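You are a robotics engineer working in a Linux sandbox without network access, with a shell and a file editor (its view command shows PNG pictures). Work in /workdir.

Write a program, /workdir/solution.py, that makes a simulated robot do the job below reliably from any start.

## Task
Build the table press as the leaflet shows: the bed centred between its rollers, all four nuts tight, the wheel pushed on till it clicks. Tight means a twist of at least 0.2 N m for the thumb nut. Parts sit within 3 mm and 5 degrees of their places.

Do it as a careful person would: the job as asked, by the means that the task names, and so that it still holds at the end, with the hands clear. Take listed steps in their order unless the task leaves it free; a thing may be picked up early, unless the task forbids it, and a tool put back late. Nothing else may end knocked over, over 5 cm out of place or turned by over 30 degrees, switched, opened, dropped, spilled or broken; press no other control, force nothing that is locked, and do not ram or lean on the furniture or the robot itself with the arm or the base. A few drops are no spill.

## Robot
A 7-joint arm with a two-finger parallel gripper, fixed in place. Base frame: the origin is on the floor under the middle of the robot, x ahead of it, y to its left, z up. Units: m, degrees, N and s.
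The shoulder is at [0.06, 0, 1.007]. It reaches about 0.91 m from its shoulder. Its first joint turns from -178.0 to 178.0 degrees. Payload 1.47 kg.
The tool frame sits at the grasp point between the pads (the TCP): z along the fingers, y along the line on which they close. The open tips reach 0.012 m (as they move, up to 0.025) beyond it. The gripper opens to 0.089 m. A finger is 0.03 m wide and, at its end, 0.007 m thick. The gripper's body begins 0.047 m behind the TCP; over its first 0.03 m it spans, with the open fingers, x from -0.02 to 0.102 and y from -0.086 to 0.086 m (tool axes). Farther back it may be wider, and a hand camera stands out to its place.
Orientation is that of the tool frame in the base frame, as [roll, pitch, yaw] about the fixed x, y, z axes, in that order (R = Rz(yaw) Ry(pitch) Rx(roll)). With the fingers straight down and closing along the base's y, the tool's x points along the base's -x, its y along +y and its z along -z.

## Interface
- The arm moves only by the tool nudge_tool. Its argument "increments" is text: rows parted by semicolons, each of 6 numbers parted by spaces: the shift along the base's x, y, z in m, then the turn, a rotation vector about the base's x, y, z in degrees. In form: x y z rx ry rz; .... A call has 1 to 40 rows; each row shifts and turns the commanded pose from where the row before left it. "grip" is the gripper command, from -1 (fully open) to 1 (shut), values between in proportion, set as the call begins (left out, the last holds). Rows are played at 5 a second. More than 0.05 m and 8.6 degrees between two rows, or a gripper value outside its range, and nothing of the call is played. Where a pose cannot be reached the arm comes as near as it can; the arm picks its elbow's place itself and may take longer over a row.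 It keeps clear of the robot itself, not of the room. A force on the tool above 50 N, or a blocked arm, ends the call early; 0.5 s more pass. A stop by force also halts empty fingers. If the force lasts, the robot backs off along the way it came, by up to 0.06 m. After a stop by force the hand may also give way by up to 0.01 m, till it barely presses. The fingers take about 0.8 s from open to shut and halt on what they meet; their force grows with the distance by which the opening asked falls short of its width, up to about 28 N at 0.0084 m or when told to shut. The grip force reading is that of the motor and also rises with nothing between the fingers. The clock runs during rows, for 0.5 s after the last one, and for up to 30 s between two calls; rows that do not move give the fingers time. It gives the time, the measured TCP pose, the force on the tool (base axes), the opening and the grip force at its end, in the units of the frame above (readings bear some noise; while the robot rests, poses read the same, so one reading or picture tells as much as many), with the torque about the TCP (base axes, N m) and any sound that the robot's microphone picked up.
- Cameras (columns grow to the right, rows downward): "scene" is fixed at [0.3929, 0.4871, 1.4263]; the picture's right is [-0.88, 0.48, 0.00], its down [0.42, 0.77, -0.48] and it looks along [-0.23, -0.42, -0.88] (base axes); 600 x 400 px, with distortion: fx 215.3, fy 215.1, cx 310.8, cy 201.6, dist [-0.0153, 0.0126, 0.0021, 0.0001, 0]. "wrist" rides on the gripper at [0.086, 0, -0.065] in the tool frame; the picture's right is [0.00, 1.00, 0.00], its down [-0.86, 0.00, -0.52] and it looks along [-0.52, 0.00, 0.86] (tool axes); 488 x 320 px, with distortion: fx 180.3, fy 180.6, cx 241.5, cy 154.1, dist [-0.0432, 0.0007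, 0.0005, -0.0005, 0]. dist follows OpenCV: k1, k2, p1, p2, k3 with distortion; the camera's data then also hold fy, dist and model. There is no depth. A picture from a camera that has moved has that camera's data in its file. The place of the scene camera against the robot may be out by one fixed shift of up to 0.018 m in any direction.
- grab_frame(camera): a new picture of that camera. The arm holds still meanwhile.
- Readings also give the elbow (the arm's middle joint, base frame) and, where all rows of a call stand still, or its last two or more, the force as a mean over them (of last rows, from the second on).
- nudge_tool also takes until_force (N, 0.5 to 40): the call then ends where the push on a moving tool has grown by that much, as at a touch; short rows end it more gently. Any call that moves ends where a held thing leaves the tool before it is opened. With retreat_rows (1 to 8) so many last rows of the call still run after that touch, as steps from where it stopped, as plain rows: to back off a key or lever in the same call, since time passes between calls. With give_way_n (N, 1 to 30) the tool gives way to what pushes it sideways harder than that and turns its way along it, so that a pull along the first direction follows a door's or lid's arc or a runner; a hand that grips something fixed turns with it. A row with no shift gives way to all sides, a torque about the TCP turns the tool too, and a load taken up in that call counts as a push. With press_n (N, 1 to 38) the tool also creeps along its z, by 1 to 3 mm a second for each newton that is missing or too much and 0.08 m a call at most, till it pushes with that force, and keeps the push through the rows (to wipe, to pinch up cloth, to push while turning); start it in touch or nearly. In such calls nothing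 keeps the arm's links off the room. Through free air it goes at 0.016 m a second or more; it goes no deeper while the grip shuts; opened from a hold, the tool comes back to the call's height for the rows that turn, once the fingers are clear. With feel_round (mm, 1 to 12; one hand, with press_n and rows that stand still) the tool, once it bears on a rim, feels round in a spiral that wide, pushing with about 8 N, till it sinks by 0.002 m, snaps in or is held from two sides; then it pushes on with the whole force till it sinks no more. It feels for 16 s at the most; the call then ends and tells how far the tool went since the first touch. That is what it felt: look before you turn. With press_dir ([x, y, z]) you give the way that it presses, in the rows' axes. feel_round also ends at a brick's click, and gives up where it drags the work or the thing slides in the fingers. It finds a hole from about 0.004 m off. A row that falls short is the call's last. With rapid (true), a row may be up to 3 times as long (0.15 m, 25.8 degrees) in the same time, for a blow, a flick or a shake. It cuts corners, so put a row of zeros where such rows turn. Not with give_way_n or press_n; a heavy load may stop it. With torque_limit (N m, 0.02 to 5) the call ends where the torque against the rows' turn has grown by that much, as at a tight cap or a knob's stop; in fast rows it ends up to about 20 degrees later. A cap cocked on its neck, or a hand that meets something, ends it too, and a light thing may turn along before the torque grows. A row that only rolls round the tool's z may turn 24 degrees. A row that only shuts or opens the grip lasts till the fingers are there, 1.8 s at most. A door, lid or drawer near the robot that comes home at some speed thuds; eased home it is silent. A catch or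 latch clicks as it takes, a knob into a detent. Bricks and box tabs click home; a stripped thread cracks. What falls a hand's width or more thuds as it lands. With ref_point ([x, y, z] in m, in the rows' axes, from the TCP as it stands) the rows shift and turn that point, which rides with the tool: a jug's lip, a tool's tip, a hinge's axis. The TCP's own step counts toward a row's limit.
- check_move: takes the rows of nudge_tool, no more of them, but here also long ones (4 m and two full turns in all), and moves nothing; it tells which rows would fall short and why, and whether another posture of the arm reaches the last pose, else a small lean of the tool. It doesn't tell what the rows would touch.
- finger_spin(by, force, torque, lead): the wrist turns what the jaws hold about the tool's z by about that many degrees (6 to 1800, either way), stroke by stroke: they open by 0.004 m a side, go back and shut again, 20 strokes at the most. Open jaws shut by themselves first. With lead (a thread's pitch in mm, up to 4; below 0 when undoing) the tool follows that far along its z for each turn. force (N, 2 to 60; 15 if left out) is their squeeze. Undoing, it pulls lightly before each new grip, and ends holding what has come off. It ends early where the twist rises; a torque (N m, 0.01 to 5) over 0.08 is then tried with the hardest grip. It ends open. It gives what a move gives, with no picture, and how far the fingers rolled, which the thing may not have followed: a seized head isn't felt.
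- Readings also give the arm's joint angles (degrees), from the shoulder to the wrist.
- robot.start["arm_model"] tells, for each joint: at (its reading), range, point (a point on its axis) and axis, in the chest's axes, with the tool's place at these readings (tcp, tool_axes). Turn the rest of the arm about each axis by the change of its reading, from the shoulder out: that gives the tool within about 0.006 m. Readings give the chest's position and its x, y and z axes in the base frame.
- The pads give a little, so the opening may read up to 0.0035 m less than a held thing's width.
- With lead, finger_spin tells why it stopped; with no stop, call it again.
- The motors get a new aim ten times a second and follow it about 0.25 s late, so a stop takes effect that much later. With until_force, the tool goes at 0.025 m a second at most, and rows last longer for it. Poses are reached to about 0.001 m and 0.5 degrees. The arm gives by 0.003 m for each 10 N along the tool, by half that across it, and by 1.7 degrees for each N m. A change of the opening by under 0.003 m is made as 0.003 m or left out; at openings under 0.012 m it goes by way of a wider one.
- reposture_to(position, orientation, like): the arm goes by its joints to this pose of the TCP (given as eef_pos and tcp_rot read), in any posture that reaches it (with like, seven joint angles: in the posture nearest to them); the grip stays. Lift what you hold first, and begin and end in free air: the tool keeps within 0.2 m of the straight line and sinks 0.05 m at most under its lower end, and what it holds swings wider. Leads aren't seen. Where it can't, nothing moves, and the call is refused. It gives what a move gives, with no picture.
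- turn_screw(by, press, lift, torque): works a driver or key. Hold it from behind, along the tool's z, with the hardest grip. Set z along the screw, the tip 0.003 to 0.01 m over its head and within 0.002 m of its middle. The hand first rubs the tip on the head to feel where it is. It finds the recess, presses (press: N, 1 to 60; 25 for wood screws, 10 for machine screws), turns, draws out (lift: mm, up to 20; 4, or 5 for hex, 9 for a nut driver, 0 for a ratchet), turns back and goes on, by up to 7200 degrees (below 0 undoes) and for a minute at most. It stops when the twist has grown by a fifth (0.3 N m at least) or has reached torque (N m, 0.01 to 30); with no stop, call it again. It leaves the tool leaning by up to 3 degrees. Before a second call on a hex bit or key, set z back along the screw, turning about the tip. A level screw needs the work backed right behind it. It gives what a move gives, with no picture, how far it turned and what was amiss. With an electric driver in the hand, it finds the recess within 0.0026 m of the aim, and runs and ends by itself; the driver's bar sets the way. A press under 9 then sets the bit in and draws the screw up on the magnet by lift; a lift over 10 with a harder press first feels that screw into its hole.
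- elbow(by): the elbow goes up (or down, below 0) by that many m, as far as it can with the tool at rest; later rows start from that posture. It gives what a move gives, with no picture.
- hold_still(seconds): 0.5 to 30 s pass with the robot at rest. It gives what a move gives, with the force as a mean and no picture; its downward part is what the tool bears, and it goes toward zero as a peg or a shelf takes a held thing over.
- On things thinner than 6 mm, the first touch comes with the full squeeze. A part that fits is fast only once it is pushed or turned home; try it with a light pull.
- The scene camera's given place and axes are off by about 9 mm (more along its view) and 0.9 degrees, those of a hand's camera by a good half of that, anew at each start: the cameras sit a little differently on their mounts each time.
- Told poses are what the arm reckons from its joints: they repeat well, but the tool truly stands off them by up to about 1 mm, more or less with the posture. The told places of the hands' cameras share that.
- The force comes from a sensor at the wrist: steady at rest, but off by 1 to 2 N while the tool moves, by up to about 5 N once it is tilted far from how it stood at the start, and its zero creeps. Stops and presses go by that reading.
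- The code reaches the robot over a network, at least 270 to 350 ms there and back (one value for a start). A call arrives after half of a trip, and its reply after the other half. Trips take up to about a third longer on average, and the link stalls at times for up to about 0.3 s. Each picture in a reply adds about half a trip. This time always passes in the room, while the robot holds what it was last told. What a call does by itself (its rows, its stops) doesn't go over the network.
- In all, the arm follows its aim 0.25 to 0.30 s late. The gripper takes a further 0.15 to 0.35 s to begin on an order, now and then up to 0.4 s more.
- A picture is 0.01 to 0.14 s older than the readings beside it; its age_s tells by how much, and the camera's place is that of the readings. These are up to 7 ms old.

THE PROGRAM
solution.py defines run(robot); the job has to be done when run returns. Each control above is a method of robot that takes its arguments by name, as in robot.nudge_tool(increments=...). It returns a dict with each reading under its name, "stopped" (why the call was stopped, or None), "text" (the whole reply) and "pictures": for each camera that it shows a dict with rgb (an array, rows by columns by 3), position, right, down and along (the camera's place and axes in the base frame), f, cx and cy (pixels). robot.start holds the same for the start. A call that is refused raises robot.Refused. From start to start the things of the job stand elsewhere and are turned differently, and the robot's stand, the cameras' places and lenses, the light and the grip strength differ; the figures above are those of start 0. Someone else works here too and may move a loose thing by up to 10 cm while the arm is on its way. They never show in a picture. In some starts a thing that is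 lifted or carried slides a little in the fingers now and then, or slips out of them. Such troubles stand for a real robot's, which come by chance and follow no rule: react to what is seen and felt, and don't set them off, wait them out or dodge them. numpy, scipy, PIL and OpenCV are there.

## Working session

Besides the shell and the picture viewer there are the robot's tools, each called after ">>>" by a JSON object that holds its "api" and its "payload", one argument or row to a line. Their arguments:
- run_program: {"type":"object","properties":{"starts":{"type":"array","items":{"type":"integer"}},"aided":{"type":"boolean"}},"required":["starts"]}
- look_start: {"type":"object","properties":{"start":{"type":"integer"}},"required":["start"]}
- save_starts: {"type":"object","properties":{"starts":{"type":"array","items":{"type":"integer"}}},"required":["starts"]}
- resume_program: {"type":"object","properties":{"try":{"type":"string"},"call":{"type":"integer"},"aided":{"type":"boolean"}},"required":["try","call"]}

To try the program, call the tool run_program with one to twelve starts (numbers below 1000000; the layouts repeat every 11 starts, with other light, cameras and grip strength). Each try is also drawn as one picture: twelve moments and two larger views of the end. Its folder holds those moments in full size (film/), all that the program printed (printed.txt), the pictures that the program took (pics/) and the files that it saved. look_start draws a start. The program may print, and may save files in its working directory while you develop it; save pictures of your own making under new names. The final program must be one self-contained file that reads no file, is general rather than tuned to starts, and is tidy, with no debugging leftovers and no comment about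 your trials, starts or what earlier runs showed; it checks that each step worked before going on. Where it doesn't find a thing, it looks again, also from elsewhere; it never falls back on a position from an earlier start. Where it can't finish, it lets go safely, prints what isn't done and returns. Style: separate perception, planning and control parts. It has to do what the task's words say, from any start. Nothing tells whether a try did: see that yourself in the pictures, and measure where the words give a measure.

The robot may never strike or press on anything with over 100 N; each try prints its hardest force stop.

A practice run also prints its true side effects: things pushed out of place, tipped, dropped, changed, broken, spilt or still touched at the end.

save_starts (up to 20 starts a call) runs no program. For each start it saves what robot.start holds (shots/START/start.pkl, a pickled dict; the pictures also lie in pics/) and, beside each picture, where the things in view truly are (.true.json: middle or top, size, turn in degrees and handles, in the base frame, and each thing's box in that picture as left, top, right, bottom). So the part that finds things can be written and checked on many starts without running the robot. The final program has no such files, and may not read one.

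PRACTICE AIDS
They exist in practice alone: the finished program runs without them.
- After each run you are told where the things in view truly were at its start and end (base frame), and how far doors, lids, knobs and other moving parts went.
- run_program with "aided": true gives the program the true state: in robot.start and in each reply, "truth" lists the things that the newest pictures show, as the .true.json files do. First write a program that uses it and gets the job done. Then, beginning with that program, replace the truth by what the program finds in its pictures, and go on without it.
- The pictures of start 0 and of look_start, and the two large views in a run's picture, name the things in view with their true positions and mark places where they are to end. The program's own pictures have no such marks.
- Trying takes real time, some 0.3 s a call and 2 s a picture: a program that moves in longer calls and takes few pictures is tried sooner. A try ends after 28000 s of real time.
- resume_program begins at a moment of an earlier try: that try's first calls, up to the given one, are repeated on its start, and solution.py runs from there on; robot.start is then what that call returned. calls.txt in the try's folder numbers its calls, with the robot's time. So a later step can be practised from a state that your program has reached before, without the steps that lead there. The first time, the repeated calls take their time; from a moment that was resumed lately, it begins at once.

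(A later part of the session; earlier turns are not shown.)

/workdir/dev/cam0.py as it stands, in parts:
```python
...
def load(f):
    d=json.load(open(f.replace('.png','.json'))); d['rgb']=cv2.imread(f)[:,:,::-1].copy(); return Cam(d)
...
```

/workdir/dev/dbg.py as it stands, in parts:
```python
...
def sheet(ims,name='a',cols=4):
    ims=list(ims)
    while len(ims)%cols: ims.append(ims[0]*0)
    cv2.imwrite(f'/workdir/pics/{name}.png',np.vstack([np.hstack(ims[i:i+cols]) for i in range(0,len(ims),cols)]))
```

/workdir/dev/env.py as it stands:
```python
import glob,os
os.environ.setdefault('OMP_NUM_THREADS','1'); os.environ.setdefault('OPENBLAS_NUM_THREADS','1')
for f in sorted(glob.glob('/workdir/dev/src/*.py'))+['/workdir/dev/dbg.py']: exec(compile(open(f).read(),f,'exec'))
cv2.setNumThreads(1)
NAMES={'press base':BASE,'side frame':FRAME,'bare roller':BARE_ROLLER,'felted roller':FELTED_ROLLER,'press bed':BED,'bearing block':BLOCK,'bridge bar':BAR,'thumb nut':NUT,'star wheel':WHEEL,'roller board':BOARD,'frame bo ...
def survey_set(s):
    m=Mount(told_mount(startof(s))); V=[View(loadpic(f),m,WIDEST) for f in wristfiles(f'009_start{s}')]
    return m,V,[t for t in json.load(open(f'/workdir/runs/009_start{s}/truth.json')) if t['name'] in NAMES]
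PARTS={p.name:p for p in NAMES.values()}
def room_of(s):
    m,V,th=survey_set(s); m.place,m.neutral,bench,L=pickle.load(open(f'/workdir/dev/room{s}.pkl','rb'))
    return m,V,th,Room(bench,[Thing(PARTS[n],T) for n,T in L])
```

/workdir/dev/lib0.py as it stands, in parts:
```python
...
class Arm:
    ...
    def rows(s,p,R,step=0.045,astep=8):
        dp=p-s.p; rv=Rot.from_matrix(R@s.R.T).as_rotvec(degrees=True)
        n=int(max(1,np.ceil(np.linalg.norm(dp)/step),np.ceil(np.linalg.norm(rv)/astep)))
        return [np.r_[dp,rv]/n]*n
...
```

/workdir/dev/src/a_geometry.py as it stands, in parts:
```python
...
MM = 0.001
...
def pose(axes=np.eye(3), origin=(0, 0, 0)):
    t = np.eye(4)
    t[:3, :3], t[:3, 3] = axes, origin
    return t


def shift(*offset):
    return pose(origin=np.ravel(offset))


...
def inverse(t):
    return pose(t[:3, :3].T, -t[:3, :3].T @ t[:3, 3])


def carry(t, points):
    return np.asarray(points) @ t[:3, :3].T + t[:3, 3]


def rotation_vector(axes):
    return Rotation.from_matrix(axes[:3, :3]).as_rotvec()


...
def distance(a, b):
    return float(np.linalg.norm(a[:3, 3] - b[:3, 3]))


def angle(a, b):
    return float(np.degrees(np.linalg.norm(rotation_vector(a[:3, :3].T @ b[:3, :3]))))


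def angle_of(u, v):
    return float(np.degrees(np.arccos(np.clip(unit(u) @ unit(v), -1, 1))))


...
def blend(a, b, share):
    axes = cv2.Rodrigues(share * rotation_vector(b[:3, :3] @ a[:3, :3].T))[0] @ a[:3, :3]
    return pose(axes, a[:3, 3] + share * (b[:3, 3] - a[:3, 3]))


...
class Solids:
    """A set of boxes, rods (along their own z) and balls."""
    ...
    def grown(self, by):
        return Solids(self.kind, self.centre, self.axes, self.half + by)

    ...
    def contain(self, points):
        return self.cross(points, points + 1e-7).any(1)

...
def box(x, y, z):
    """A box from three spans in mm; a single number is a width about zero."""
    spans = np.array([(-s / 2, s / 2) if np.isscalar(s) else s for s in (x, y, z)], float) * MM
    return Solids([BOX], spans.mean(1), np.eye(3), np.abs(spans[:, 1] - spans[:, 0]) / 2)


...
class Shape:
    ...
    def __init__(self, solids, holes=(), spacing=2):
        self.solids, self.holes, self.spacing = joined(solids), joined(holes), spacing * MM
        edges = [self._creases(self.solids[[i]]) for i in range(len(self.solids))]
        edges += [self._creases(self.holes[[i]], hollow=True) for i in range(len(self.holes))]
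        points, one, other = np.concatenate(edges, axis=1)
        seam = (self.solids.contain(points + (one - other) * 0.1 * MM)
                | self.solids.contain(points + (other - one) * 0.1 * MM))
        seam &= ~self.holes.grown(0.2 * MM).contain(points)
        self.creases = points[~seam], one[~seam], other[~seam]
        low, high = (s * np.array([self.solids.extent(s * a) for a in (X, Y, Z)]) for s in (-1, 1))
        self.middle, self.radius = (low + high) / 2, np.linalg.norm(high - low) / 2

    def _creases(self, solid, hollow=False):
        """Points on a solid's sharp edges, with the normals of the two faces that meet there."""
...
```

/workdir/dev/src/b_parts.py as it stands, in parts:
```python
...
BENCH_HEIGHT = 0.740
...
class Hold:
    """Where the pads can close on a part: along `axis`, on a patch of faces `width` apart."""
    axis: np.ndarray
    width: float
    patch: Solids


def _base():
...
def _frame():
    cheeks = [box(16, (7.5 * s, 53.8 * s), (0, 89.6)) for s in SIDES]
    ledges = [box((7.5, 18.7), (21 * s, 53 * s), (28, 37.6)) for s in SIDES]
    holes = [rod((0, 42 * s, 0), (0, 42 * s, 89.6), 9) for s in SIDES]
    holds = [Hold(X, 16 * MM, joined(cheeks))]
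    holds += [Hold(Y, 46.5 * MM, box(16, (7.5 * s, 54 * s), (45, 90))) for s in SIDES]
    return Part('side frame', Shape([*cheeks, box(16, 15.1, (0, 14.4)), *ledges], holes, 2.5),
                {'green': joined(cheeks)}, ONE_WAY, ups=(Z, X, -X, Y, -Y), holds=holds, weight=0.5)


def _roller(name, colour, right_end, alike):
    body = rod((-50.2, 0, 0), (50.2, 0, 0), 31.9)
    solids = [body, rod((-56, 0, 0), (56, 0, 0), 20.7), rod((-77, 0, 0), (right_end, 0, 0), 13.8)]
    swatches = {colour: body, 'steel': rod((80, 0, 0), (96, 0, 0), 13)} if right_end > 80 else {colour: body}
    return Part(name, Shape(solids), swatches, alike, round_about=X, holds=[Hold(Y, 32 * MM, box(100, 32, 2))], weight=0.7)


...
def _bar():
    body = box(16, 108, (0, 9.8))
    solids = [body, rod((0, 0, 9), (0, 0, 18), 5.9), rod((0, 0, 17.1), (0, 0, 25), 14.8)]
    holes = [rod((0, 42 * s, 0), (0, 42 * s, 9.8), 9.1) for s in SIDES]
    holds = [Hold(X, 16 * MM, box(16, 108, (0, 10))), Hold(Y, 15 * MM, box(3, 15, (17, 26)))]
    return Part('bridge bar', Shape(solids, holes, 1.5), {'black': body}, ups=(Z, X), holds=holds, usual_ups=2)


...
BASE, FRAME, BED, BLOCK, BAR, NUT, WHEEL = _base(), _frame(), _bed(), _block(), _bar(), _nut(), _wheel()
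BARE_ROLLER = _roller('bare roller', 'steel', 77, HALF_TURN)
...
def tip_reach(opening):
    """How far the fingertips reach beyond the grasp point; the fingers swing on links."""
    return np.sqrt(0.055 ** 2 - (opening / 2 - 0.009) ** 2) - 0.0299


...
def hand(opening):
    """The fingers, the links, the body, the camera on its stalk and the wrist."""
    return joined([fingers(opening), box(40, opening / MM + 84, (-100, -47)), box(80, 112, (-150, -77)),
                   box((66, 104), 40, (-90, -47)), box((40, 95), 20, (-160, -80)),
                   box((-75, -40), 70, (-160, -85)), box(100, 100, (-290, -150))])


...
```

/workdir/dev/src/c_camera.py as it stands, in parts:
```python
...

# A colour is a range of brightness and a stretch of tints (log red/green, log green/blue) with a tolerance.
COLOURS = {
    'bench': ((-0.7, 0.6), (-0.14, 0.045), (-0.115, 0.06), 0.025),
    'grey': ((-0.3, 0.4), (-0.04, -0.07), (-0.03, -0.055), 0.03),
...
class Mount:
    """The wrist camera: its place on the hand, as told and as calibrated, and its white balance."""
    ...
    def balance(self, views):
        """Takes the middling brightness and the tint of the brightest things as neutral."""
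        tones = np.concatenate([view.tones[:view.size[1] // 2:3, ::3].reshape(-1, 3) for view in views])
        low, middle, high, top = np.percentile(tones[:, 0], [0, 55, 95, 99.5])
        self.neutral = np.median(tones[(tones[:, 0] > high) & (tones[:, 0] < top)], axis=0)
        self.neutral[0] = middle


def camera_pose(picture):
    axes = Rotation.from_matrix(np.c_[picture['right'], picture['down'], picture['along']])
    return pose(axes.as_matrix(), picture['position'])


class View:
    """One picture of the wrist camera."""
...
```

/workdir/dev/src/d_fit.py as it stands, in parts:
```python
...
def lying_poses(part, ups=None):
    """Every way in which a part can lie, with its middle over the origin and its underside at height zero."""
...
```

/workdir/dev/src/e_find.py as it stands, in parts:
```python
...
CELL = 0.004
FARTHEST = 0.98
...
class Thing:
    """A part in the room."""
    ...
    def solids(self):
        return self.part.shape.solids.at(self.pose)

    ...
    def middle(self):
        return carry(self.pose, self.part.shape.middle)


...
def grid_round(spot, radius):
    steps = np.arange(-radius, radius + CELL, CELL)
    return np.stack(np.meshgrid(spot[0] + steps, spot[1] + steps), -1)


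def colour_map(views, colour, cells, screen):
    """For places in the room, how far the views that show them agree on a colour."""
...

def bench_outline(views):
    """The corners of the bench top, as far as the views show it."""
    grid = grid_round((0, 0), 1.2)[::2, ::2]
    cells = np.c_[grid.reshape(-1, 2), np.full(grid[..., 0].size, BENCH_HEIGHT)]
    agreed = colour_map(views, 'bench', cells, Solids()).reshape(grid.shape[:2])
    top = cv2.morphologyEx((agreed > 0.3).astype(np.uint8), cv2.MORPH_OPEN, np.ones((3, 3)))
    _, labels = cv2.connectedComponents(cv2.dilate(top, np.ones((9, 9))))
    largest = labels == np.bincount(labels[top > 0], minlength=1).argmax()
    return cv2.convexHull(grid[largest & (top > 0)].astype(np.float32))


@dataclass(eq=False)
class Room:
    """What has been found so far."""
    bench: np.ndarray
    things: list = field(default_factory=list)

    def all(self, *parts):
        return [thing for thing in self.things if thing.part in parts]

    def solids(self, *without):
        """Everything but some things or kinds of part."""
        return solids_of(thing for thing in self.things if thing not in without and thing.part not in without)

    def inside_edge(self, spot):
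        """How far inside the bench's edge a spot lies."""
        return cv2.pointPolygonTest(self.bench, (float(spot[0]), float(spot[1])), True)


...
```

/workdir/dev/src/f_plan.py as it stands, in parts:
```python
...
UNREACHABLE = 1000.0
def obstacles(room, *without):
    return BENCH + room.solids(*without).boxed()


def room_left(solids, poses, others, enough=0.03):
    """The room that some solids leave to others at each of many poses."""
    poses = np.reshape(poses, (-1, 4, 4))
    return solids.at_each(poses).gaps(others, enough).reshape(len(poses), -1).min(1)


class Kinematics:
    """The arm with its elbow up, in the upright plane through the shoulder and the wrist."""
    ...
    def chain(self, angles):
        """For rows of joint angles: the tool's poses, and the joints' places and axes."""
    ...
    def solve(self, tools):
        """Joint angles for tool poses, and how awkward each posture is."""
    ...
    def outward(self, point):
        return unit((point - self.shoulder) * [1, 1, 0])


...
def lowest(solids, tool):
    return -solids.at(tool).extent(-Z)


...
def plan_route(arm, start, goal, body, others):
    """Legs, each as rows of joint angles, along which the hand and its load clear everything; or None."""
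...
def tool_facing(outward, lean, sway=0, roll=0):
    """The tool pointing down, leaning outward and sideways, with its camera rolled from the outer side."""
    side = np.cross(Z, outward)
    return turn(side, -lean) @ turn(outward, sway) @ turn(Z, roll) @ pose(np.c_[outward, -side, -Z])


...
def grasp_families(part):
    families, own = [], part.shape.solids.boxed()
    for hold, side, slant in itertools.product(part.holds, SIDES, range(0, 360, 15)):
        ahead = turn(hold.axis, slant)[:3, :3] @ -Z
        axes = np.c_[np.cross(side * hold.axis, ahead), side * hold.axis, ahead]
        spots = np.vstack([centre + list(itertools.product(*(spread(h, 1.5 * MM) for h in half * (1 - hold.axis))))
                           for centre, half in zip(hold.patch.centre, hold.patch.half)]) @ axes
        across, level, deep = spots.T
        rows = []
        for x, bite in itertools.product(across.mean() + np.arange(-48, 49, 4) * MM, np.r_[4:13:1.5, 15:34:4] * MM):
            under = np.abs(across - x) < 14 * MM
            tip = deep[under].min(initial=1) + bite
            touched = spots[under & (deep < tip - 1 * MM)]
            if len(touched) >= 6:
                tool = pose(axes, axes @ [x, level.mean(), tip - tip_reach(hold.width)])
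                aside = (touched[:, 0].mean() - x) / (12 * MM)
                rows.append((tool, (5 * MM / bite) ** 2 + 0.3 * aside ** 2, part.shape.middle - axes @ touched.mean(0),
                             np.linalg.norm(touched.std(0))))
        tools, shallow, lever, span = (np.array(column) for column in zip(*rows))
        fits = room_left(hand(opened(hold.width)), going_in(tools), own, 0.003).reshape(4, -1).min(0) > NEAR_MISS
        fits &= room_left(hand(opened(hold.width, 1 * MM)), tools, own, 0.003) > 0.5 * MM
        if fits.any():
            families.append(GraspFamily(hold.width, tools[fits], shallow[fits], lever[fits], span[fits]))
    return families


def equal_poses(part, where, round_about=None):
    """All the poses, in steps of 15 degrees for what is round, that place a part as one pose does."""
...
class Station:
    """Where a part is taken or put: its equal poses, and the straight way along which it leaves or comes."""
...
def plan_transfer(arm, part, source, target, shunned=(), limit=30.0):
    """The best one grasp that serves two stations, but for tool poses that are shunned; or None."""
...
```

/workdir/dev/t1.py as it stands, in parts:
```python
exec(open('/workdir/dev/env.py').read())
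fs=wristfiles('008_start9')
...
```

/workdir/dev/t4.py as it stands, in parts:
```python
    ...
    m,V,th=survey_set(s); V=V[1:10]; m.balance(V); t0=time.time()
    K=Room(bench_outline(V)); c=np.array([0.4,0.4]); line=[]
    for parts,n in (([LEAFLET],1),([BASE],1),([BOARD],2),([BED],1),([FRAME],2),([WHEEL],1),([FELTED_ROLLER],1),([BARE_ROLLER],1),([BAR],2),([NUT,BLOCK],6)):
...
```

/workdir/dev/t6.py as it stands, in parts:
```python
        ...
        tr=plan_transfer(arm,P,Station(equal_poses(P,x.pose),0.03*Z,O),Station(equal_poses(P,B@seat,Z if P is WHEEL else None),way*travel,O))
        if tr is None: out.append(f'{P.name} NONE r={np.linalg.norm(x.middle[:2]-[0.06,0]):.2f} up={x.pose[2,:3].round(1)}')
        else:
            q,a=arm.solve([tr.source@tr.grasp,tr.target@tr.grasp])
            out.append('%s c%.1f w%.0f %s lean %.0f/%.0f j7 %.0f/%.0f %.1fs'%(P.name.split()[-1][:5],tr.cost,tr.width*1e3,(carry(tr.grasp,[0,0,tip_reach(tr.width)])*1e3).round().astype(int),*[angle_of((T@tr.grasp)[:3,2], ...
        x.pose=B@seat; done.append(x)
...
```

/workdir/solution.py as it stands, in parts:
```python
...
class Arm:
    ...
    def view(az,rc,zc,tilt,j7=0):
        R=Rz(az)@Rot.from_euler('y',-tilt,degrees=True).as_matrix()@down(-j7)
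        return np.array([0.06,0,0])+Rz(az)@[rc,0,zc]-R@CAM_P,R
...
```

View /workdir/pics/a.png

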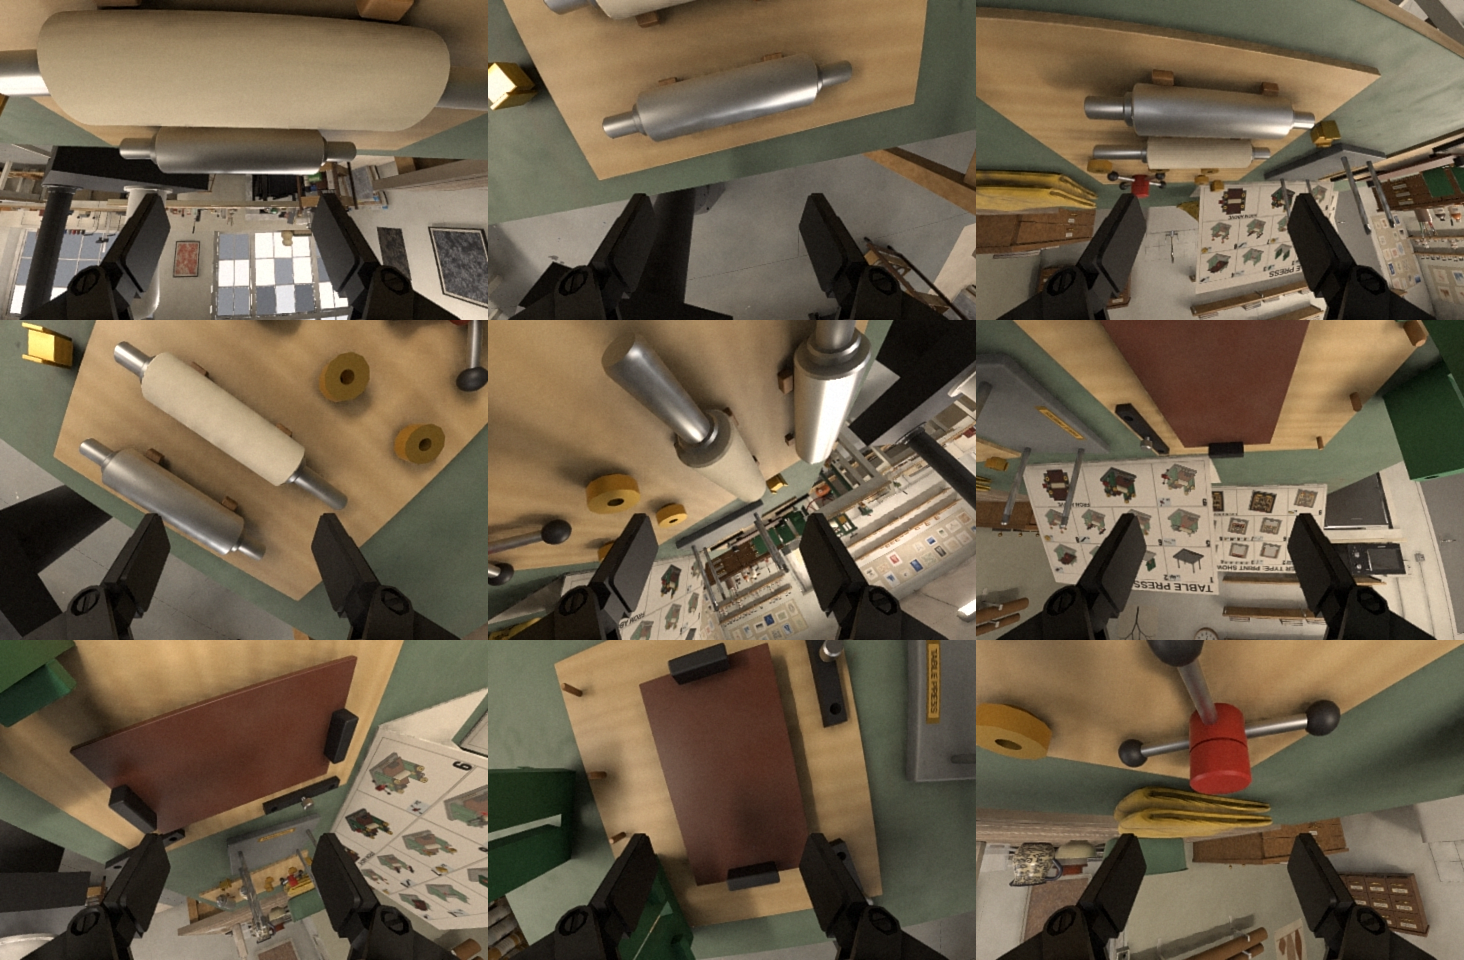

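```bash
cd /workdir/dev && python3 - <<'E'
s=open('src/b_parts.py').read()
s=s.replace("box(100, 32, 2))]","box(34, 32, 2))]")
s=s.replace("""    patch: Solids
""","""    patch: Solids
    cost: float = 0.0
""")
s=s.replace("Hold(Y, 15 * MM, box(3, 15, (17, 26)))","Hold(Y, 15 * MM, box(3, 15, (17, 26)), 2)")
s=s.replace("box(16, (7.5 * s, 54 * s), (45, 90)))","box(16, (7.5 * s, 54 * s), (45, 90)), 2)")
s=s.replace("box((66, 104), 40, (-90, -47)), box((40, 95), 20, (-160, -80))","box((45, 104), 40, (-90, -47)), box((40, 95), 20, (-160, -80))")
open('src/b_parts.py','w').write(s)
s=open('src/a_geometry.py').read()
s=s.replace("""np.linalg.norm(high - low) / 2
""","""np.linalg.norm(high - low) / 2
        self.centroid = np.average(self.solids.centre, axis=0, weights=self.solids.half.prod(1))
""")
open('src/a_geometry.py','w').write(s)
s=open('src/f_plan.py').read()
s=s.replace("""                rows.append((tool, (5 * MM / bite) ** 2 + 0.3 * aside ** 2, part.shape.middle - axes @ touched.mean(0),
                             np.linalg.norm(touched.std(0))))""","""                rows.append((tool, hold.cost + (5 * MM / bite) ** 2 + 0.3 * aside ** 2,
                             part.shape.centroid - axes @ touched.mean(0), np.linalg.norm(touched.std(0))))""")
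s+='''

def taking(part, where, others):
    return Station(equal_poses(part, where), 0.03 * Z, others)


def staging_spots(arm, room, thing):
    """A few bare places on the bench within easy reach, the best first."""
    cells = room.cells.reshape(-1, 2)
    taken = room.solids(thing).grown(4 * MM).contain(np.c_[cells, np.full(len(cells), BENCH_HEIGHT + 4 * MM)])
    free = room.bare & ~taken.reshape(room.bare.shape)
    margin = cv2.distanceTransform(free.astype(np.uint8), cv2.DIST_L2, 5).ravel() * CELL
    reach = np.linalg.norm(cells - arm.shoulder[:2], axis=1)
    merit = np.minimum(margin, thing.part.shape.radius + 0.045) - 0.25 * np.maximum(np.abs(reach - 0.5) - 0.08, 0)
    merit[margin < 0.7 * thing.part.shape.radius + 6 * MM] = -1
    spots = []
    while len(spots) < 3 and merit.max() > -1:
        spots.append(cells[merit.argmax()])
        merit[np.linalg.norm(cells - spots[-1], axis=1) < 0.12] = -1
    return spots


def plan_staging(arm, room, thing, target, shunned=()):
    """A transfer to a bare place, from where the part can go on to its target or at least lies more upright."""
    part, others = thing.part, obstacles(room, thing)
    source, lean = taking(part, thing.pose, others), angle_of(thing.pose[:3, 2], Z)
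    best, best_cost = None, UNREACHABLE
    for spot in staging_spots(arm, room, thing):
        for up in sorted(part.ups, key=lambda up: angle_of(up, Z)):
            if angle_of(up, Z) > 0 and (best or angle_of(up, Z) > lean - 45):
                continue
            for lying in lying_poses(part, [up])[::4]:
                where = shift(*spot, BENCH_HEIGHT) @ lying
                station = taking(part, where, others)
                first = plan_transfer(arm, part, source, station, shunned)
                if first and first.cost < best_cost and room_left(part.shape.solids, where, others[1:])[0] > 5 * MM:
                    onward = plan_transfer(arm, part, station, target) if angle_of(up, Z) == 0 else first
                    if onward and first.cost + onward.cost < best_cost:
                        best, best_cost = first, first.cost + onward.cost
        if best_cost < 8:
            break
    return best, best_cost
'''
open('src/f_plan.py','w').write(s)
s=open('src/e_find.py').read()
a=s.index("def bench_outline"); b=s.index("    def all(self")
s=s[:a]+'''class Room:
    """The bench top as the views show it, and the things found on it."""

    def __init__(self, views):
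        self.things, self.cells = [], grid_round((0, 0), FARTHEST)
        places = np.c_[self.cells.reshape(-1, 2), np.full(self.cells[..., 0].size, BENCH_HEIGHT)]
        agreed = colour_map(views, 'bench', places, Solids()).reshape(self.cells.shape[:2])
        top = cv2.morphologyEx((agreed > 0.3).astype(np.uint8), cv2.MORPH_OPEN, np.ones((5, 5)))
        labels = cv2.connectedComponents(cv2.dilate(top, np.ones((17, 17))))[1]
        self.bare = (top > 0) & (labels == np.bincount(labels[top > 0], minlength=1).argmax())
        self.edge = cv2.convexHull(self.cells[self.bare].astype(np.float32))

'''+s[b:]
s=s.replace("cv2.pointPolygonTest(self.bench","cv2.pointPolygonTest(self.edge")
open('src/e_find.py','w').write(s)
s=open('env.py').read()
s=s.replace("    return m,V,th,Room(bench,[Thing(PARTS[n],T) for n,T in L])","    K=Room(V[1:10]); K.things=[Thing(PARTS[n],T) for n,T in L]; return m,V,th,K")
open('env.py','w').write(s)
s=open('t4.py').read()
s=s.replace("K=Room(bench_outline(V));","K=Room(V);").replace("K.bench","K.edge")
open('t4.py','w').write(s)
s=open('t6.py').read()
s=s.replace("""        if tr is None: out.append(f'{P.name} NONE r={np.linalg.norm(x.middle[:2]-[0.06,0]):.2f} up={x.pose[2,:3].round(1)}')
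        else:
""","""        tag=''
        if tr is None or tr.cost>6:
            tag=f'[direct {tr and round(tr.cost,1)} r={np.linalg.norm(x.middle[:2]-[0.06,0]):.2f} up={x.pose[2,:3].round(1)}]'
            t2,c2=plan_staging(arm,K,x,Station(equal_poses(P,B@seat,Z if P is WHEEL else None),way*travel,O)); tag+=f' staged {c2:.1f} at {t2 and t2.target[:2,3].round(2)}'
            if t2 and (tr is None or c2<tr.cost): tr=t2
        if tr is None: out.append(f'{P.name} NONE {tag}')
        elif tr.cost>3 or tag or P in (WHEEL,BARE_ROLLER):
""").replace("time.time()-t0))","time.time()-t0)+tag)")
open('t6.py','w').write(s)
E
python3 t4.py 10 6; (python3 t6.py 0 1 2 3 4 5 > /tmp/l1.txt 2>&1 &  python3 t6.py 6 7 8 9 10 > /tmp/l2.txt 2>&1; wait; cat /tmp/l1.txt /tmp/l2.txt)
```

```text
10 [0.53 0.36 0.67 1.22] 35s 
6 [0.4  0.49 0.69 1.06] 33s **felted roller 0.33/21 | **bare roller 0.23/153 | **bearing block 0.46/278
0 rolle c3.4 w32 [10  0  8] lean 15/15 j7 90/82 3.3s
   bearing block NONE [direct None r=0.38 up=[ 1. -0. -0.]] staged 1000.0 at None
   bearing block NONE [direct None r=0.71 up=[ 1.   0.1 -0. ]] staged 1000.0 at None
   wheel c3.8 w28 [ 0 -8 15] lean 45/52 j7 121/10 1.8s
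1 bare roller NONE [direct None r=0.43 up=[-0.  0.  1.]] staged 1000.0 at None
   bearing block NONE [direct None r=0.32 up=[ 1.  -0.  -0.1]] staged 1000.0 at None
   wheel c6.0 w28 [ 0  8 15] lean 45/60 j7 121/77 0.4s
2 frame c4.9 w46 [ 1 31 81] lean 30/30 j7 -12/-120 0.1s
   rolle c2.9 w32 [-10   0  -8] lean 15/15 j7 82/-104 2.0s
   bearing block NONE [direct None r=0.68 up=[0. 1. 0.]] staged 1000.0 at None
   bearing block NONE [direct None r=0.86 up=[0. 0. 1.]] staged 1000.0 at None
   bar c3.1 w15 [ 0  0 14] lean 5/0 j7 -97/86 0.2s
   wheel c3.4 w28 [11  0 18] lean 45/47 j7 107/-36 0.3s
3 rolle c4.1 w32 [10  0 -8] lean 16/15 j7 78/-17 2.4s
   bearing block NONE [direct None r=0.59 up=[ 1.  -0.1 -0. ]] staged 1000.0 at None
   bridge bar NONE [direct None r=0.42 up=[ 1. -0.  0.]] staged 1000.0 at None
   star wheel NONE [direct None r=0.72 up=[0. 0. 1.]] staged 1000.0 at None
4 rolle c4.0 w32 [10  0 -5] lean 21/15 j7 82/-30 2.6s
   block c6.6 w23 [ 0 10 12] lean 31/60 j7 47/-158 1.6s[direct None r=0.59 up=[ 0.  0. -1.]] staged 13.2 at [0.4  0.21]
   bearing block NONE [direct None r=0.83 up=[0. 0. 1.]] staged 1000.0 at None
   bar c3.4 w15 [ 2  0 14] lean 4/15 j7 -66/-14 0.3s
   wheel c5.2 w28 [ 0 -8 15] lean 45/60 j7 114/84 0.4s
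5 frame c5.0 w16 [  0 -15  87] lean 53/60 j7 -86/52 0.1s
   rolle c3.9 w32 [10  0  8] lean 15/15 j7 89/12 2.8s
   bearing block NONE [direct None r=0.76 up=[ 1.  -0.1 -0. ]] staged 1000.0 at None
   wheel c6.3 w28 [ 0  8 15] lean 45/60 j7 118/-82 2.3s[direct 6.3 r=0.67 up=[0. 0. 1.]] staged 7.0 at [0.28 0.34]
6 bare roller NONE [direct None r=0.80 up=[0.  0.1 1. ]] staged 1000.0 at None
   wheel c0.6 w28 [ 0  0 13] lean 0/0 j7 -52/-17 3.8s[direct 6.0 r=0.62 up=[0. 0. 1.]] staged 5.2 at [-0.08  0.61]
7 frame c5.2 w46 [ 1 31 81] lean 31/30 j7 -56/93 3.6s[direct None r=0.84 up=[0. 0. 1.]] staged 5.6 at [ 0.66 -0.08]
   bare roller NONE [direct None r=0.39 up=[-0.  0.  1.]] staged 1000.0 at None
   block c4.3 w23 [ 0  4 14] lean 29/60 j7 -41/-138 2.8s[direct None r=0.52 up=[-0.1 -0.  -1. ]] staged 8.6 at [ 0.62 -0.13]
   bearing block NONE [direct None r=0.74 up=[ 1.   0.  -0.1]] staged 1000.0 at None
   bridge bar NONE [direct None r=0.33 up=[ 1.  -0.   0.1]] staged 1000.0 at None
   star wheel NONE [direct None r=0.61 up=[0. 0. 1.]] staged 1000.0 at None
8 rolle c3.6 w32 [-10   0  -5] lean 21/15 j7 83/-2 2.2s
   bearing block NONE [direct None r=0.82 up=[0. 0. 1.]] staged 1000.0 at None
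   wheel c5.6 w28 [ 0 11 16] lean 60/41 j7 122/105 0.2s
9 rolle c3.5 w32 [10  0  8] lean 15/15 j7 86/24 2.5s
   block c6.0 w22 [-7  0 10] lean 61/30 j7 153/23 2.9s[direct None r=0.47 up=[ 1. -0. -0.]] staged 7.0 at [0.36 0.3 ]
   block c3.4 w23 [ 0 -5 13] lean 33/45 j7 113/63 0.3s
   wheel c5.4 w28 [ 0  8 15] lean 45/60 j7 113/-87 0.4s
10 rolle c3.2 w32 [10  0 -6] lean 18/15 j7 78/104 2.3s
   bearing block NONE [direct None r=0.79 up=[ 1.  -0.2  0. ]] staged 1000.0 at None
   bearing block NONE [direct None r=0.54 up=[ 1.  -0.1 -0. ]] staged 1000.0 at None
   wheel c3.3 w28 [ 0 -8 11] lean 30/60 j7 92/39 0.4s
```

```bash
cd /workdir/dev && cat > src/g_control.py <<'E'


# =============================================================================
# 4. Control
# =============================================================================


class Setback(Exception):
    """A move or a check failed; the step may be tried again."""


def tool_pose(reply):
    return pose(Rotation.from_euler('xyz', reply['tcp_rot'], degrees=True).as_matrix(), reply['eef_pos'])


def rows_through(poses):
    steps = (np.r_[b[:3, 3] - a[:3, 3], np.degrees(rotation_vector(b[:3, :3] @ a[:3, :3].T))] for a, b in zip(poses, poses[1:]))
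    return '; '.join(' '.join(f'{value:.6f}' for value in step) for step in steps)


def straight(start, goal, step, degrees=4):
    count = int(max(distance(start, goal) / step, angle(start, goal) / degrees)) + 1
    return [blend(start, goal, (k + 1) / count) for k in range(count)]


class Arm:
    """The robot's controls, with its latest readings."""

    def __init__(self, robot):
        self.robot = robot
        start = robot.start
        self.read(start)
        self.model = Kinematics(start['arm_model'], pose(np.transpose(start['chest axes']), start['chest position']), self.tool)
        self.mount = Mount(inverse(self.tool) @ camera_pose(start['pictures']['wrist']))

    def read(self, reply):
        self.tool, self.angles = tool_pose(reply), np.array(reply['joint angles'])
        self.force, self.opening = np.array(reply['wrist_force']), reply['gripper_width']
        self.stopped, self.text = reply['stopped'], reply['text']

    def play(self, poses, **options):
        """Leads the tool through poses. Tells whether it got through without a stop."""
        poses = [self.tool, *poses]
        for k in range(0, len(poses) - 1, 40):
            self.read(self.robot.nudge_tool(increments=rows_through(poses[k:k + 41]), **options))
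            if self.stopped:
                return False
        return True

    def picture(self):
        reply = self.robot.grab_frame(camera='wrist')
        return View(reply['pictures']['wrist'], self.mount, round(min(self.opening, WIDEST), 4))
E
cat > build.sh <<'E'
#!/bin/bash
# build.sh [extra files]: concatenates the sources (and dev extras) into solution.py
cd /workdir/dev; cat src/*.py "$@" > /workdir/solution.py; python3 -m py_compile /workdir/solution.py && wc -l /workdir/solution.py
E
chmod +x build.sh
cat > ex2.py <<'E'

def run(robot):
    np.set_printoptions(precision=2,suppress=True,linewidth=200)
    f=open('log.txt','w'); L=lambda *a: print(*a,file=f,flush=True)
    A=Arm(robot); K=A.model; O=BENCH
    def err(goal): return np.r_[(A.tool[:3,3]-goal[:3,3])*1e3,np.degrees(rotation_vector(A.tool@inverse(goal)))]
    def go(goal):
        legs=plan_route(K,A.tool,goal,hand(WIDEST),O)
        A.play([p for l in legs for p in K.chain(l)[0]]); L('go',err(goal),A.angles,K.solve(goal)[0][0],A.stopped)
        for i in range(2): A.play([goal]); L('  corr',err(goal))
        v=A.picture(); L('  mount',((inverse(A.tool)@v.tool)[:3,3]*1e3),angle(A.tool,v.tool))
    sc=robot.start['pictures']['scene']; c=np.array(sc['position'])+0.33*np.array(sc['along']); L(c)
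    out=K.outward(c); import pickle; P=[]
    for lean,roll in ((0,0),(0,90),(0,-90),(50,0),(50,90),(50,-90),(30,140)):
        T=tool_facing(out,lean,0,roll); T=shift(c+T[:3,2]*0.1)@T
        if K.solve(T)[1][0]>=1000 or lowest(hand(WIDEST),T)<0.95: L('skip',lean,roll); continue
        go(T); P.append((A.tool,robot.grab_frame(camera='scene')['pictures']['scene'],A.angles))
    pickle.dump(P,open('scene.pkl','wb'))
    for g in (0.5,0,-0.5,0.8,0.3):
        A.play([A.tool],grip=g); L('grip',g,A.opening,A.text[:300] if g==0.5 else '')
    T=tool_facing(K.outward(np.array([0.62,-0.15,0])),0); go(shift(0.62,-0.15,0.80)@T)
    f0=A.force; L('f0',f0)
    for step in (0.004,0.001):
        A.play(straight(A.tool,shift(0.62,-0.15,0.755)@T,step),until_force=4); L('touch',step,A.tool[:3,3]*1e3,A.force,A.stopped,tip_reach(A.opening),A.text)
        A.play([A.tool]*3); L('  rest',A.tool[:3,3]*1e3,A.force)
        A.play([shift(0,0,-0.003)@A.tool]); L('  3 down',A.tool[:3,3]*1e3,A.force)
        A.play([A.tool]*3); L('  rest',A.tool[:3,3]*1e3,A.force)
        A.play([shift(0,0,0.01)@A.tool]); L('  10 up',A.tool[:3,3]*1e3,A.force)
    A.play(straight(A.tool,shift(0,0,0.1)@A.tool,0.03))
E
./build.sh ex2.py; python3 -c "
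import pickle,numpy as np
for s in range(11):
    sc=pickle.load(open(f'/workdir/shots/{s}/start.pkl','rb'))['pictures']['scene']; print(s,np.round(sc['position'],2),np.round(sc['along'],2),round(sc['f']))"
```

```text
1324 /workdir/solution.py
0 [0.39 0.49 1.43] [-0.23 -0.42 -0.88] 215
1 [0.39 0.49 1.43] [-0.3  -0.26 -0.92] 236
2 [ 0.4  -0.47  1.44] [ 0.01  0.93 -0.36] 271
3 [0.22 0.64 1.43] [-0.07 -0.43 -0.9 ] 261
4 [0.39 0.63 1.27] [-0.28 -0.49 -0.83] 208
5 [0.22 0.64 1.43] [ 0.06 -0.41 -0.91] 242
6 [ 0.39 -0.47  1.28] [-0.38  0.85 -0.36] 246
7 [ 0.41 -0.47  1.44] [ 0.24  0.87 -0.43] 243
8 [ 0.41 -0.62  1.28] [ 0.41  0.83 -0.38] 310
9 [0.05 0.49 1.42] [ 0.13 -0.3  -0.95] 208
10 [ 0.23 -0.62  1.28] [ 0.2   0.87 -0.45] 293
```

```bash
cd /workdir/dev && cat > t7.py <<'E'
exec(open('/workdir/dev/env.py').read())
ims=[]
for s in range(11):
    m,V,th,K=room_of(s); im=np.dstack([K.bare*120]*3).astype(np.uint8)
    c=K.cells.reshape(-1,2)
    for x in K.things:
        for h in (0.744,0.755,0.763,0.78):
            k=x.solids.grown(0.002).contain(np.c_[c,np.full(len(c),h)]).reshape(K.bare.shape); im[k]=(0,140,200) if x.part is BOARD else (255,255,255) if x.part is not BLOCK else (0,0,255)
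    p=((K.edge[:,0]-K.cells[0,0])/CELL).astype(np.int32); cv2.polylines(im,[p],True,(0,255,0))
    o=((np.array([0.06,0])-K.cells[0,0])/CELL).astype(int)
    for r in (0.4,0.6,0.725): cv2.circle(im,tuple(map(int,o)),int(r/CELL),(255,100,0))
    B=K.all(BASE)[0].pose; a,b=[tuple(map(int,(carry(B,q)[:2]-K.cells[0,0])/CELL)) for q in ([0,0,0],[0.13,0,0])]; cv2.arrowedLine(im,a,b,(255,0,255),2)
    ims.append(cv2.resize(im[190:,190:][::-1].copy(),None,fx=1.25,fy=1.25)); cv2.putText(ims[-1],str(s),(4,16),0,0.6,(0,255,255),1)
sheet(ims)
E
python3 t7.py
```

```text
(no output)
```

View /workdir/pics/a.png

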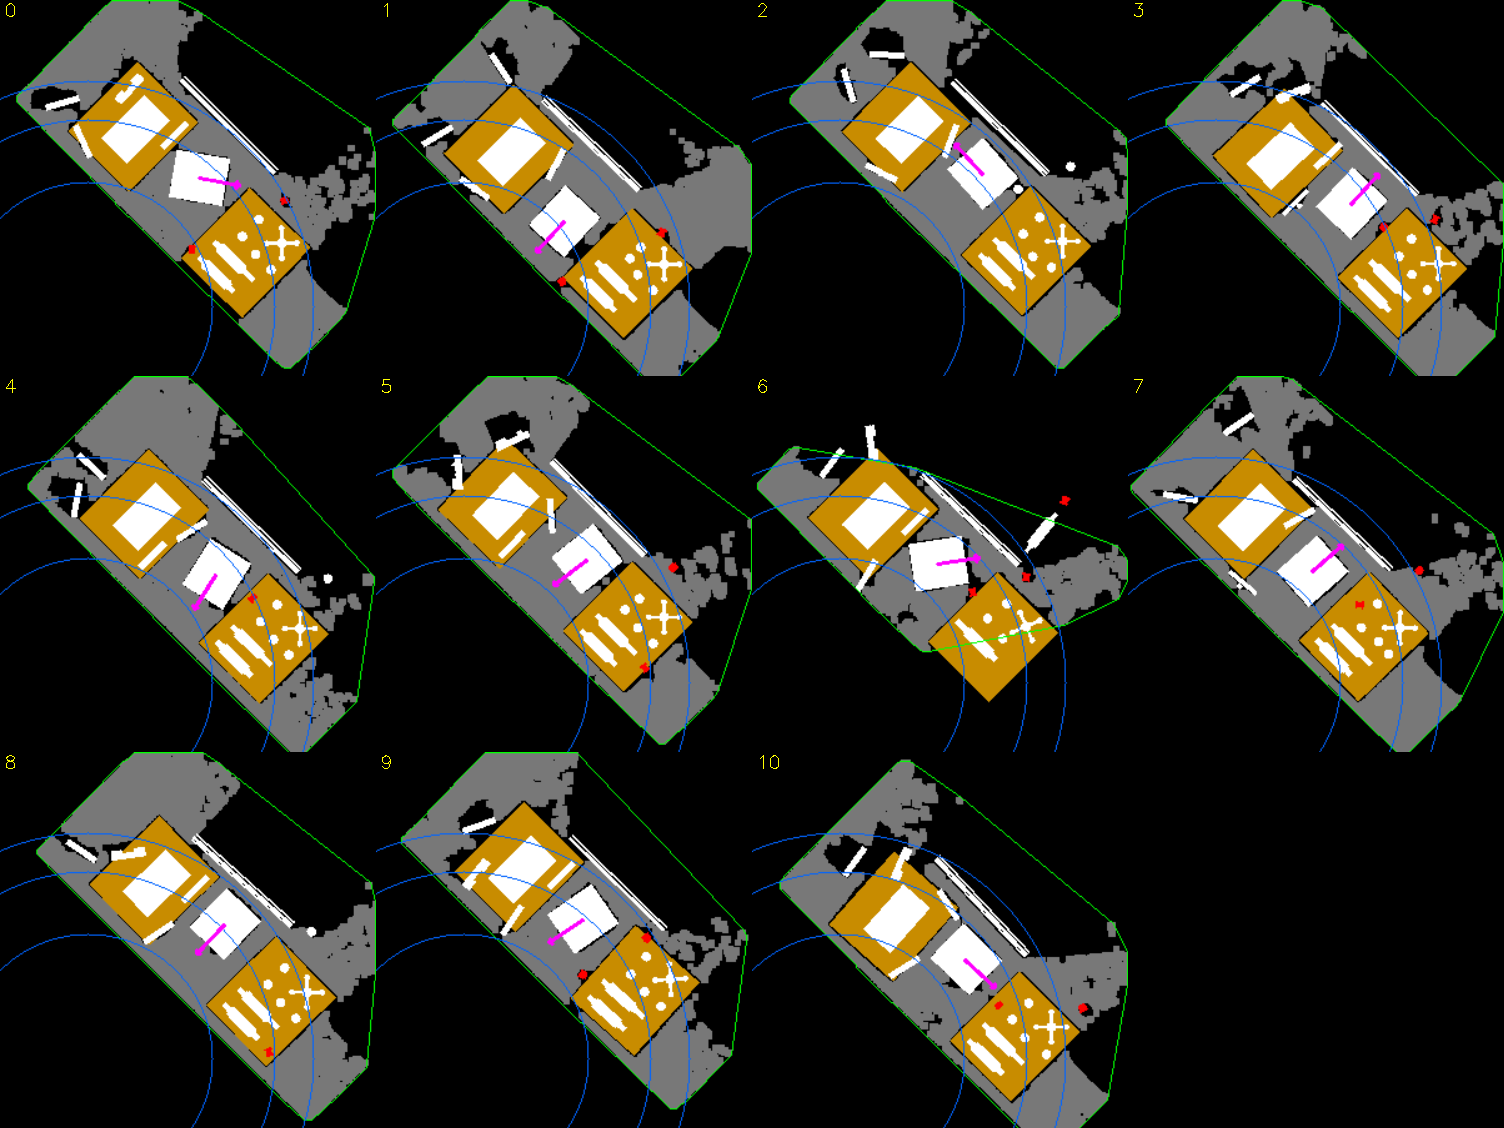

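```bash
cd /workdir/dev && python3 - <<'E'
s=open('src/c_camera.py').read()
a=s.index('        """Takes the middling'); b=s.index("def camera_pose")
s=s[:a]+'''        """Takes the brightest things as white at first, then settles on the tint and brightness of the bench top."""
        tones = np.concatenate([view.tones[:view.size[1] // 2:3, ::3].reshape(-1, 3) for view in views])
        high, top = np.percentile(tones[:, 0], [95, 99.5])
        self.neutral = np.median(tones[(tones[:, 0] > high) & (tones[:, 0] < top)], axis=0)
        for tolerance in (0.06, 0.04, 0.03):
            bench = tones[np.linalg.norm((tones - self.neutral - BENCH_TONE)[:, 1:], axis=1) < tolerance]
            if len(bench) > 500:
                self.neutral = np.median(bench, axis=0) - BENCH_TONE


'''+s[b:]
s=s.replace("# A colour is a range","BENCH_TONE = np.array([-0.1, -0.13, 0.05])\n\n# A colour is a range")
s=s.replace("(-0.14, 0.045), (-0.115, 0.06), 0.025)","(-0.14, 0.045), (-0.11, 0.06), 0.03)")
open('src/c_camera.py','w').write(s)
s=open('ex2.py').read().replace("0.62,-0.15","0.44,0.26"); open('ex2.py','w').write(s)
E
./build.sh ex2.py; (python3 t4.py 0 1 2 3 4 5 6 7 8 9 10 > /tmp/l1.txt 2>&1 &)
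```

```text
1329 /workdir/solution.py
```

>>> {"api": "run_program", "payload": {
  "starts": [8],
  "aided": true
}}

```text
start 8: the program crashed; ended at 0 s after 0 calls; force stops 0; side effects: none; picture: runs/010_start8/film.png
truly, at the start (base frame, m): press base middle [0.499, 0.431, 0.805], turned -134.0 degrees; side frame middle [0.037, 0.66, 0.785], turned -124.0 degrees; side frame middle [0.189, 0.656, 0.793], turned 98.0 degrees; bare roller middle [0.548, 0.118, 0.764], turned 44.0 degrees; felted roller middle [0.605, 0.16, 0.764], turned 44.0 degrees; press bed middle [0.28, 0.561, 0.772], turned -46.0 degrees; bearing block middle [0.637, 0.021, 0.759], turned -70.0 degrees; bridge bar middle [0.285, 0.403, 0.761], turned 124.0 degrees; bearing block middle [0.774, 0.407, 0.751], turned -5.0 degrees; bridge bar middle [0.403, 0.541, 0.761], turned -46.0 degrees; thumb nut middle [0.688, 0.29, 0.755], turned -46.0 degrees; thumb nut middle [0.635, 0.237, 0.755], turned -46.0 degrees; thumb nut middle [0.675, 0.179, 0.755], turned -46.0 degrees; thumb nut middle [0.724, 0.129, 0.755], turned -46.0 degrees; star wheel middle [0.759, 0.212, 0.765], turned -46.0 degrees
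truly, at the end (base frame, m): press base middle [0.499, 0.431, 0.805], turned -134.0 degrees; side frame middle [0.037, 0.66, 0.785], turned -124.0 degrees; side frame middle [0.189, 0.656, 0.793], turned 98.0 degrees; bare roller middle [0.548, 0.118, 0.764], turned 44.0 degrees; felted roller middle [0.605, 0.16, 0.764], turned 44.0 degrees; press bed middle [0.28, 0.561, 0.772], turned -46.0 degrees; bearing block middle [0.637, 0.021, 0.759], turned -70.0 degrees; bridge bar middle [0.285, 0.403, 0.761], turned 124.0 degrees; bearing block middle [0.774, 0.407, 0.751], turned -5.0 degrees; bridge bar middle [0.403, 0.541, 0.761], turned -46.0 degrees; thumb nut middle [0.688, 0.29, 0.755], turned -46.0 degrees; thumb nut middle [0.635, 0.237, 0.755], turned -46.0 degrees; thumb nut middle [0.675, 0.179, 0.755], turned -46.0 degrees; thumb nut middle [0.724, 0.129, 0.755], turned -46.0 degrees; star wheel middle [0.759, 0.212, 0.765], turned -46.0 degrees
Traceback (most recent call last):
  File "solution.py", line 1317, in run
    go(T); P.append((A.tool,robot.grab_frame(camera='scene')['pictures']['scene'],A.angles))
    ~~^^^
  File "solution.py", line 1309, in go
    A.play([p for l in legs for p in K.chain(l)[0]]); L('go',err(goal),A.angles,K.solve(goal)[0][0],A.stopped)
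                       ^^^^
TypeError: 'NoneType' object is not iterable
```

```bash
cd /workdir/dev && cat >> src/g_control.py <<'E'

    def repose(self, tool):
        """Goes to a pose by the joints, ending with the elbow up."""
        self.read(self.robot.reposture_to(position=tool[:3, 3].tolist(), like=self.model.solve(tool)[0][0].tolist(),
                                          orientation=Rotation.from_matrix(tool[:3, :3]).as_euler('xyz', degrees=True).tolist()))
E
sed -i 's|^    sc=robot.start|    A.repose(shift(0.5,0,1.1)@tool_facing(X,0)); L(A.angles)\n    sc=robot.start|' ex2.py; ./build.sh ex2.py; cat /tmp/l1.txt
```

```text
1335 /workdir/solution.py
```

>>> {"api": "run_program", "payload": {
  "starts": [8],
  "aided": true
}}

```text
start 8: the program ran to its end; ended at 87 s after 43 calls; force stops 0; side effects: none; picture: runs/011_start8/film.png
truly, at the start (base frame, m): press base middle [0.499, 0.431, 0.805], turned -134.0 degrees; side frame middle [0.037, 0.66, 0.785], turned -124.0 degrees; side frame middle [0.189, 0.656, 0.793], turned 98.0 degrees; bare roller middle [0.548, 0.118, 0.764], turned 44.0 degrees; felted roller middle [0.605, 0.16, 0.764], turned 44.0 degrees; press bed middle [0.28, 0.561, 0.772], turned -46.0 degrees; bearing block middle [0.637, 0.021, 0.759], turned -70.0 degrees; bridge bar middle [0.285, 0.403, 0.761], turned 124.0 degrees; bearing block middle [0.774, 0.407, 0.751], turned -5.0 degrees; bridge bar middle [0.403, 0.541, 0.761], turned -46.0 degrees; thumb nut middle [0.688, 0.29, 0.755], turned -46.0 degrees; thumb nut middle [0.635, 0.237, 0.755], turned -46.0 degrees; thumb nut middle [0.675, 0.179, 0.755], turned -46.0 degrees; thumb nut middle [0.724, 0.129, 0.755], turned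 -46.0 degrees; star wheel middle [0.759, 0.212, 0.765], turned -46.0 degrees
truly, at the end (base frame, m): press base middle [0.499, 0.431, 0.805], turned -134.0 degrees; side frame middle [0.037, 0.66, 0.785], turned -124.0 degrees; side frame middle [0.189, 0.656, 0.793], turned 98.0 degrees; bare roller middle [0.548, 0.118, 0.764], turned 44.0 degrees; felted roller middle [0.605, 0.16, 0.764], turned 44.0 degrees; press bed middle [0.28, 0.561, 0.772], turned -46.0 degrees; bearing block middle [0.637, 0.021, 0.759], turned -70.0 degrees; bridge bar middle [0.285, 0.403, 0.761], turned 124.0 degrees; bearing block middle [0.774, 0.407, 0.751], turned -5.0 degrees; bridge bar middle [0.403, 0.541, 0.761], turned -46.0 degrees; thumb nut middle [0.688, 0.29, 0.755], turned -46.0 degrees; thumb nut middle [0.635, 0.237, 0.755], turned -46.0 degrees; thumb nut middle [0.675, 0.179, 0.755], turned -46.0 degrees; thumb nut middle [0.724, 0.129, 0.755], turned -46.0 degrees; star wheel middle [0.759, 0.212, 0.765], turned -46.0 degrees; roller board middle [0.645, 0.184, 0.747], turned -46.0 degrees
```

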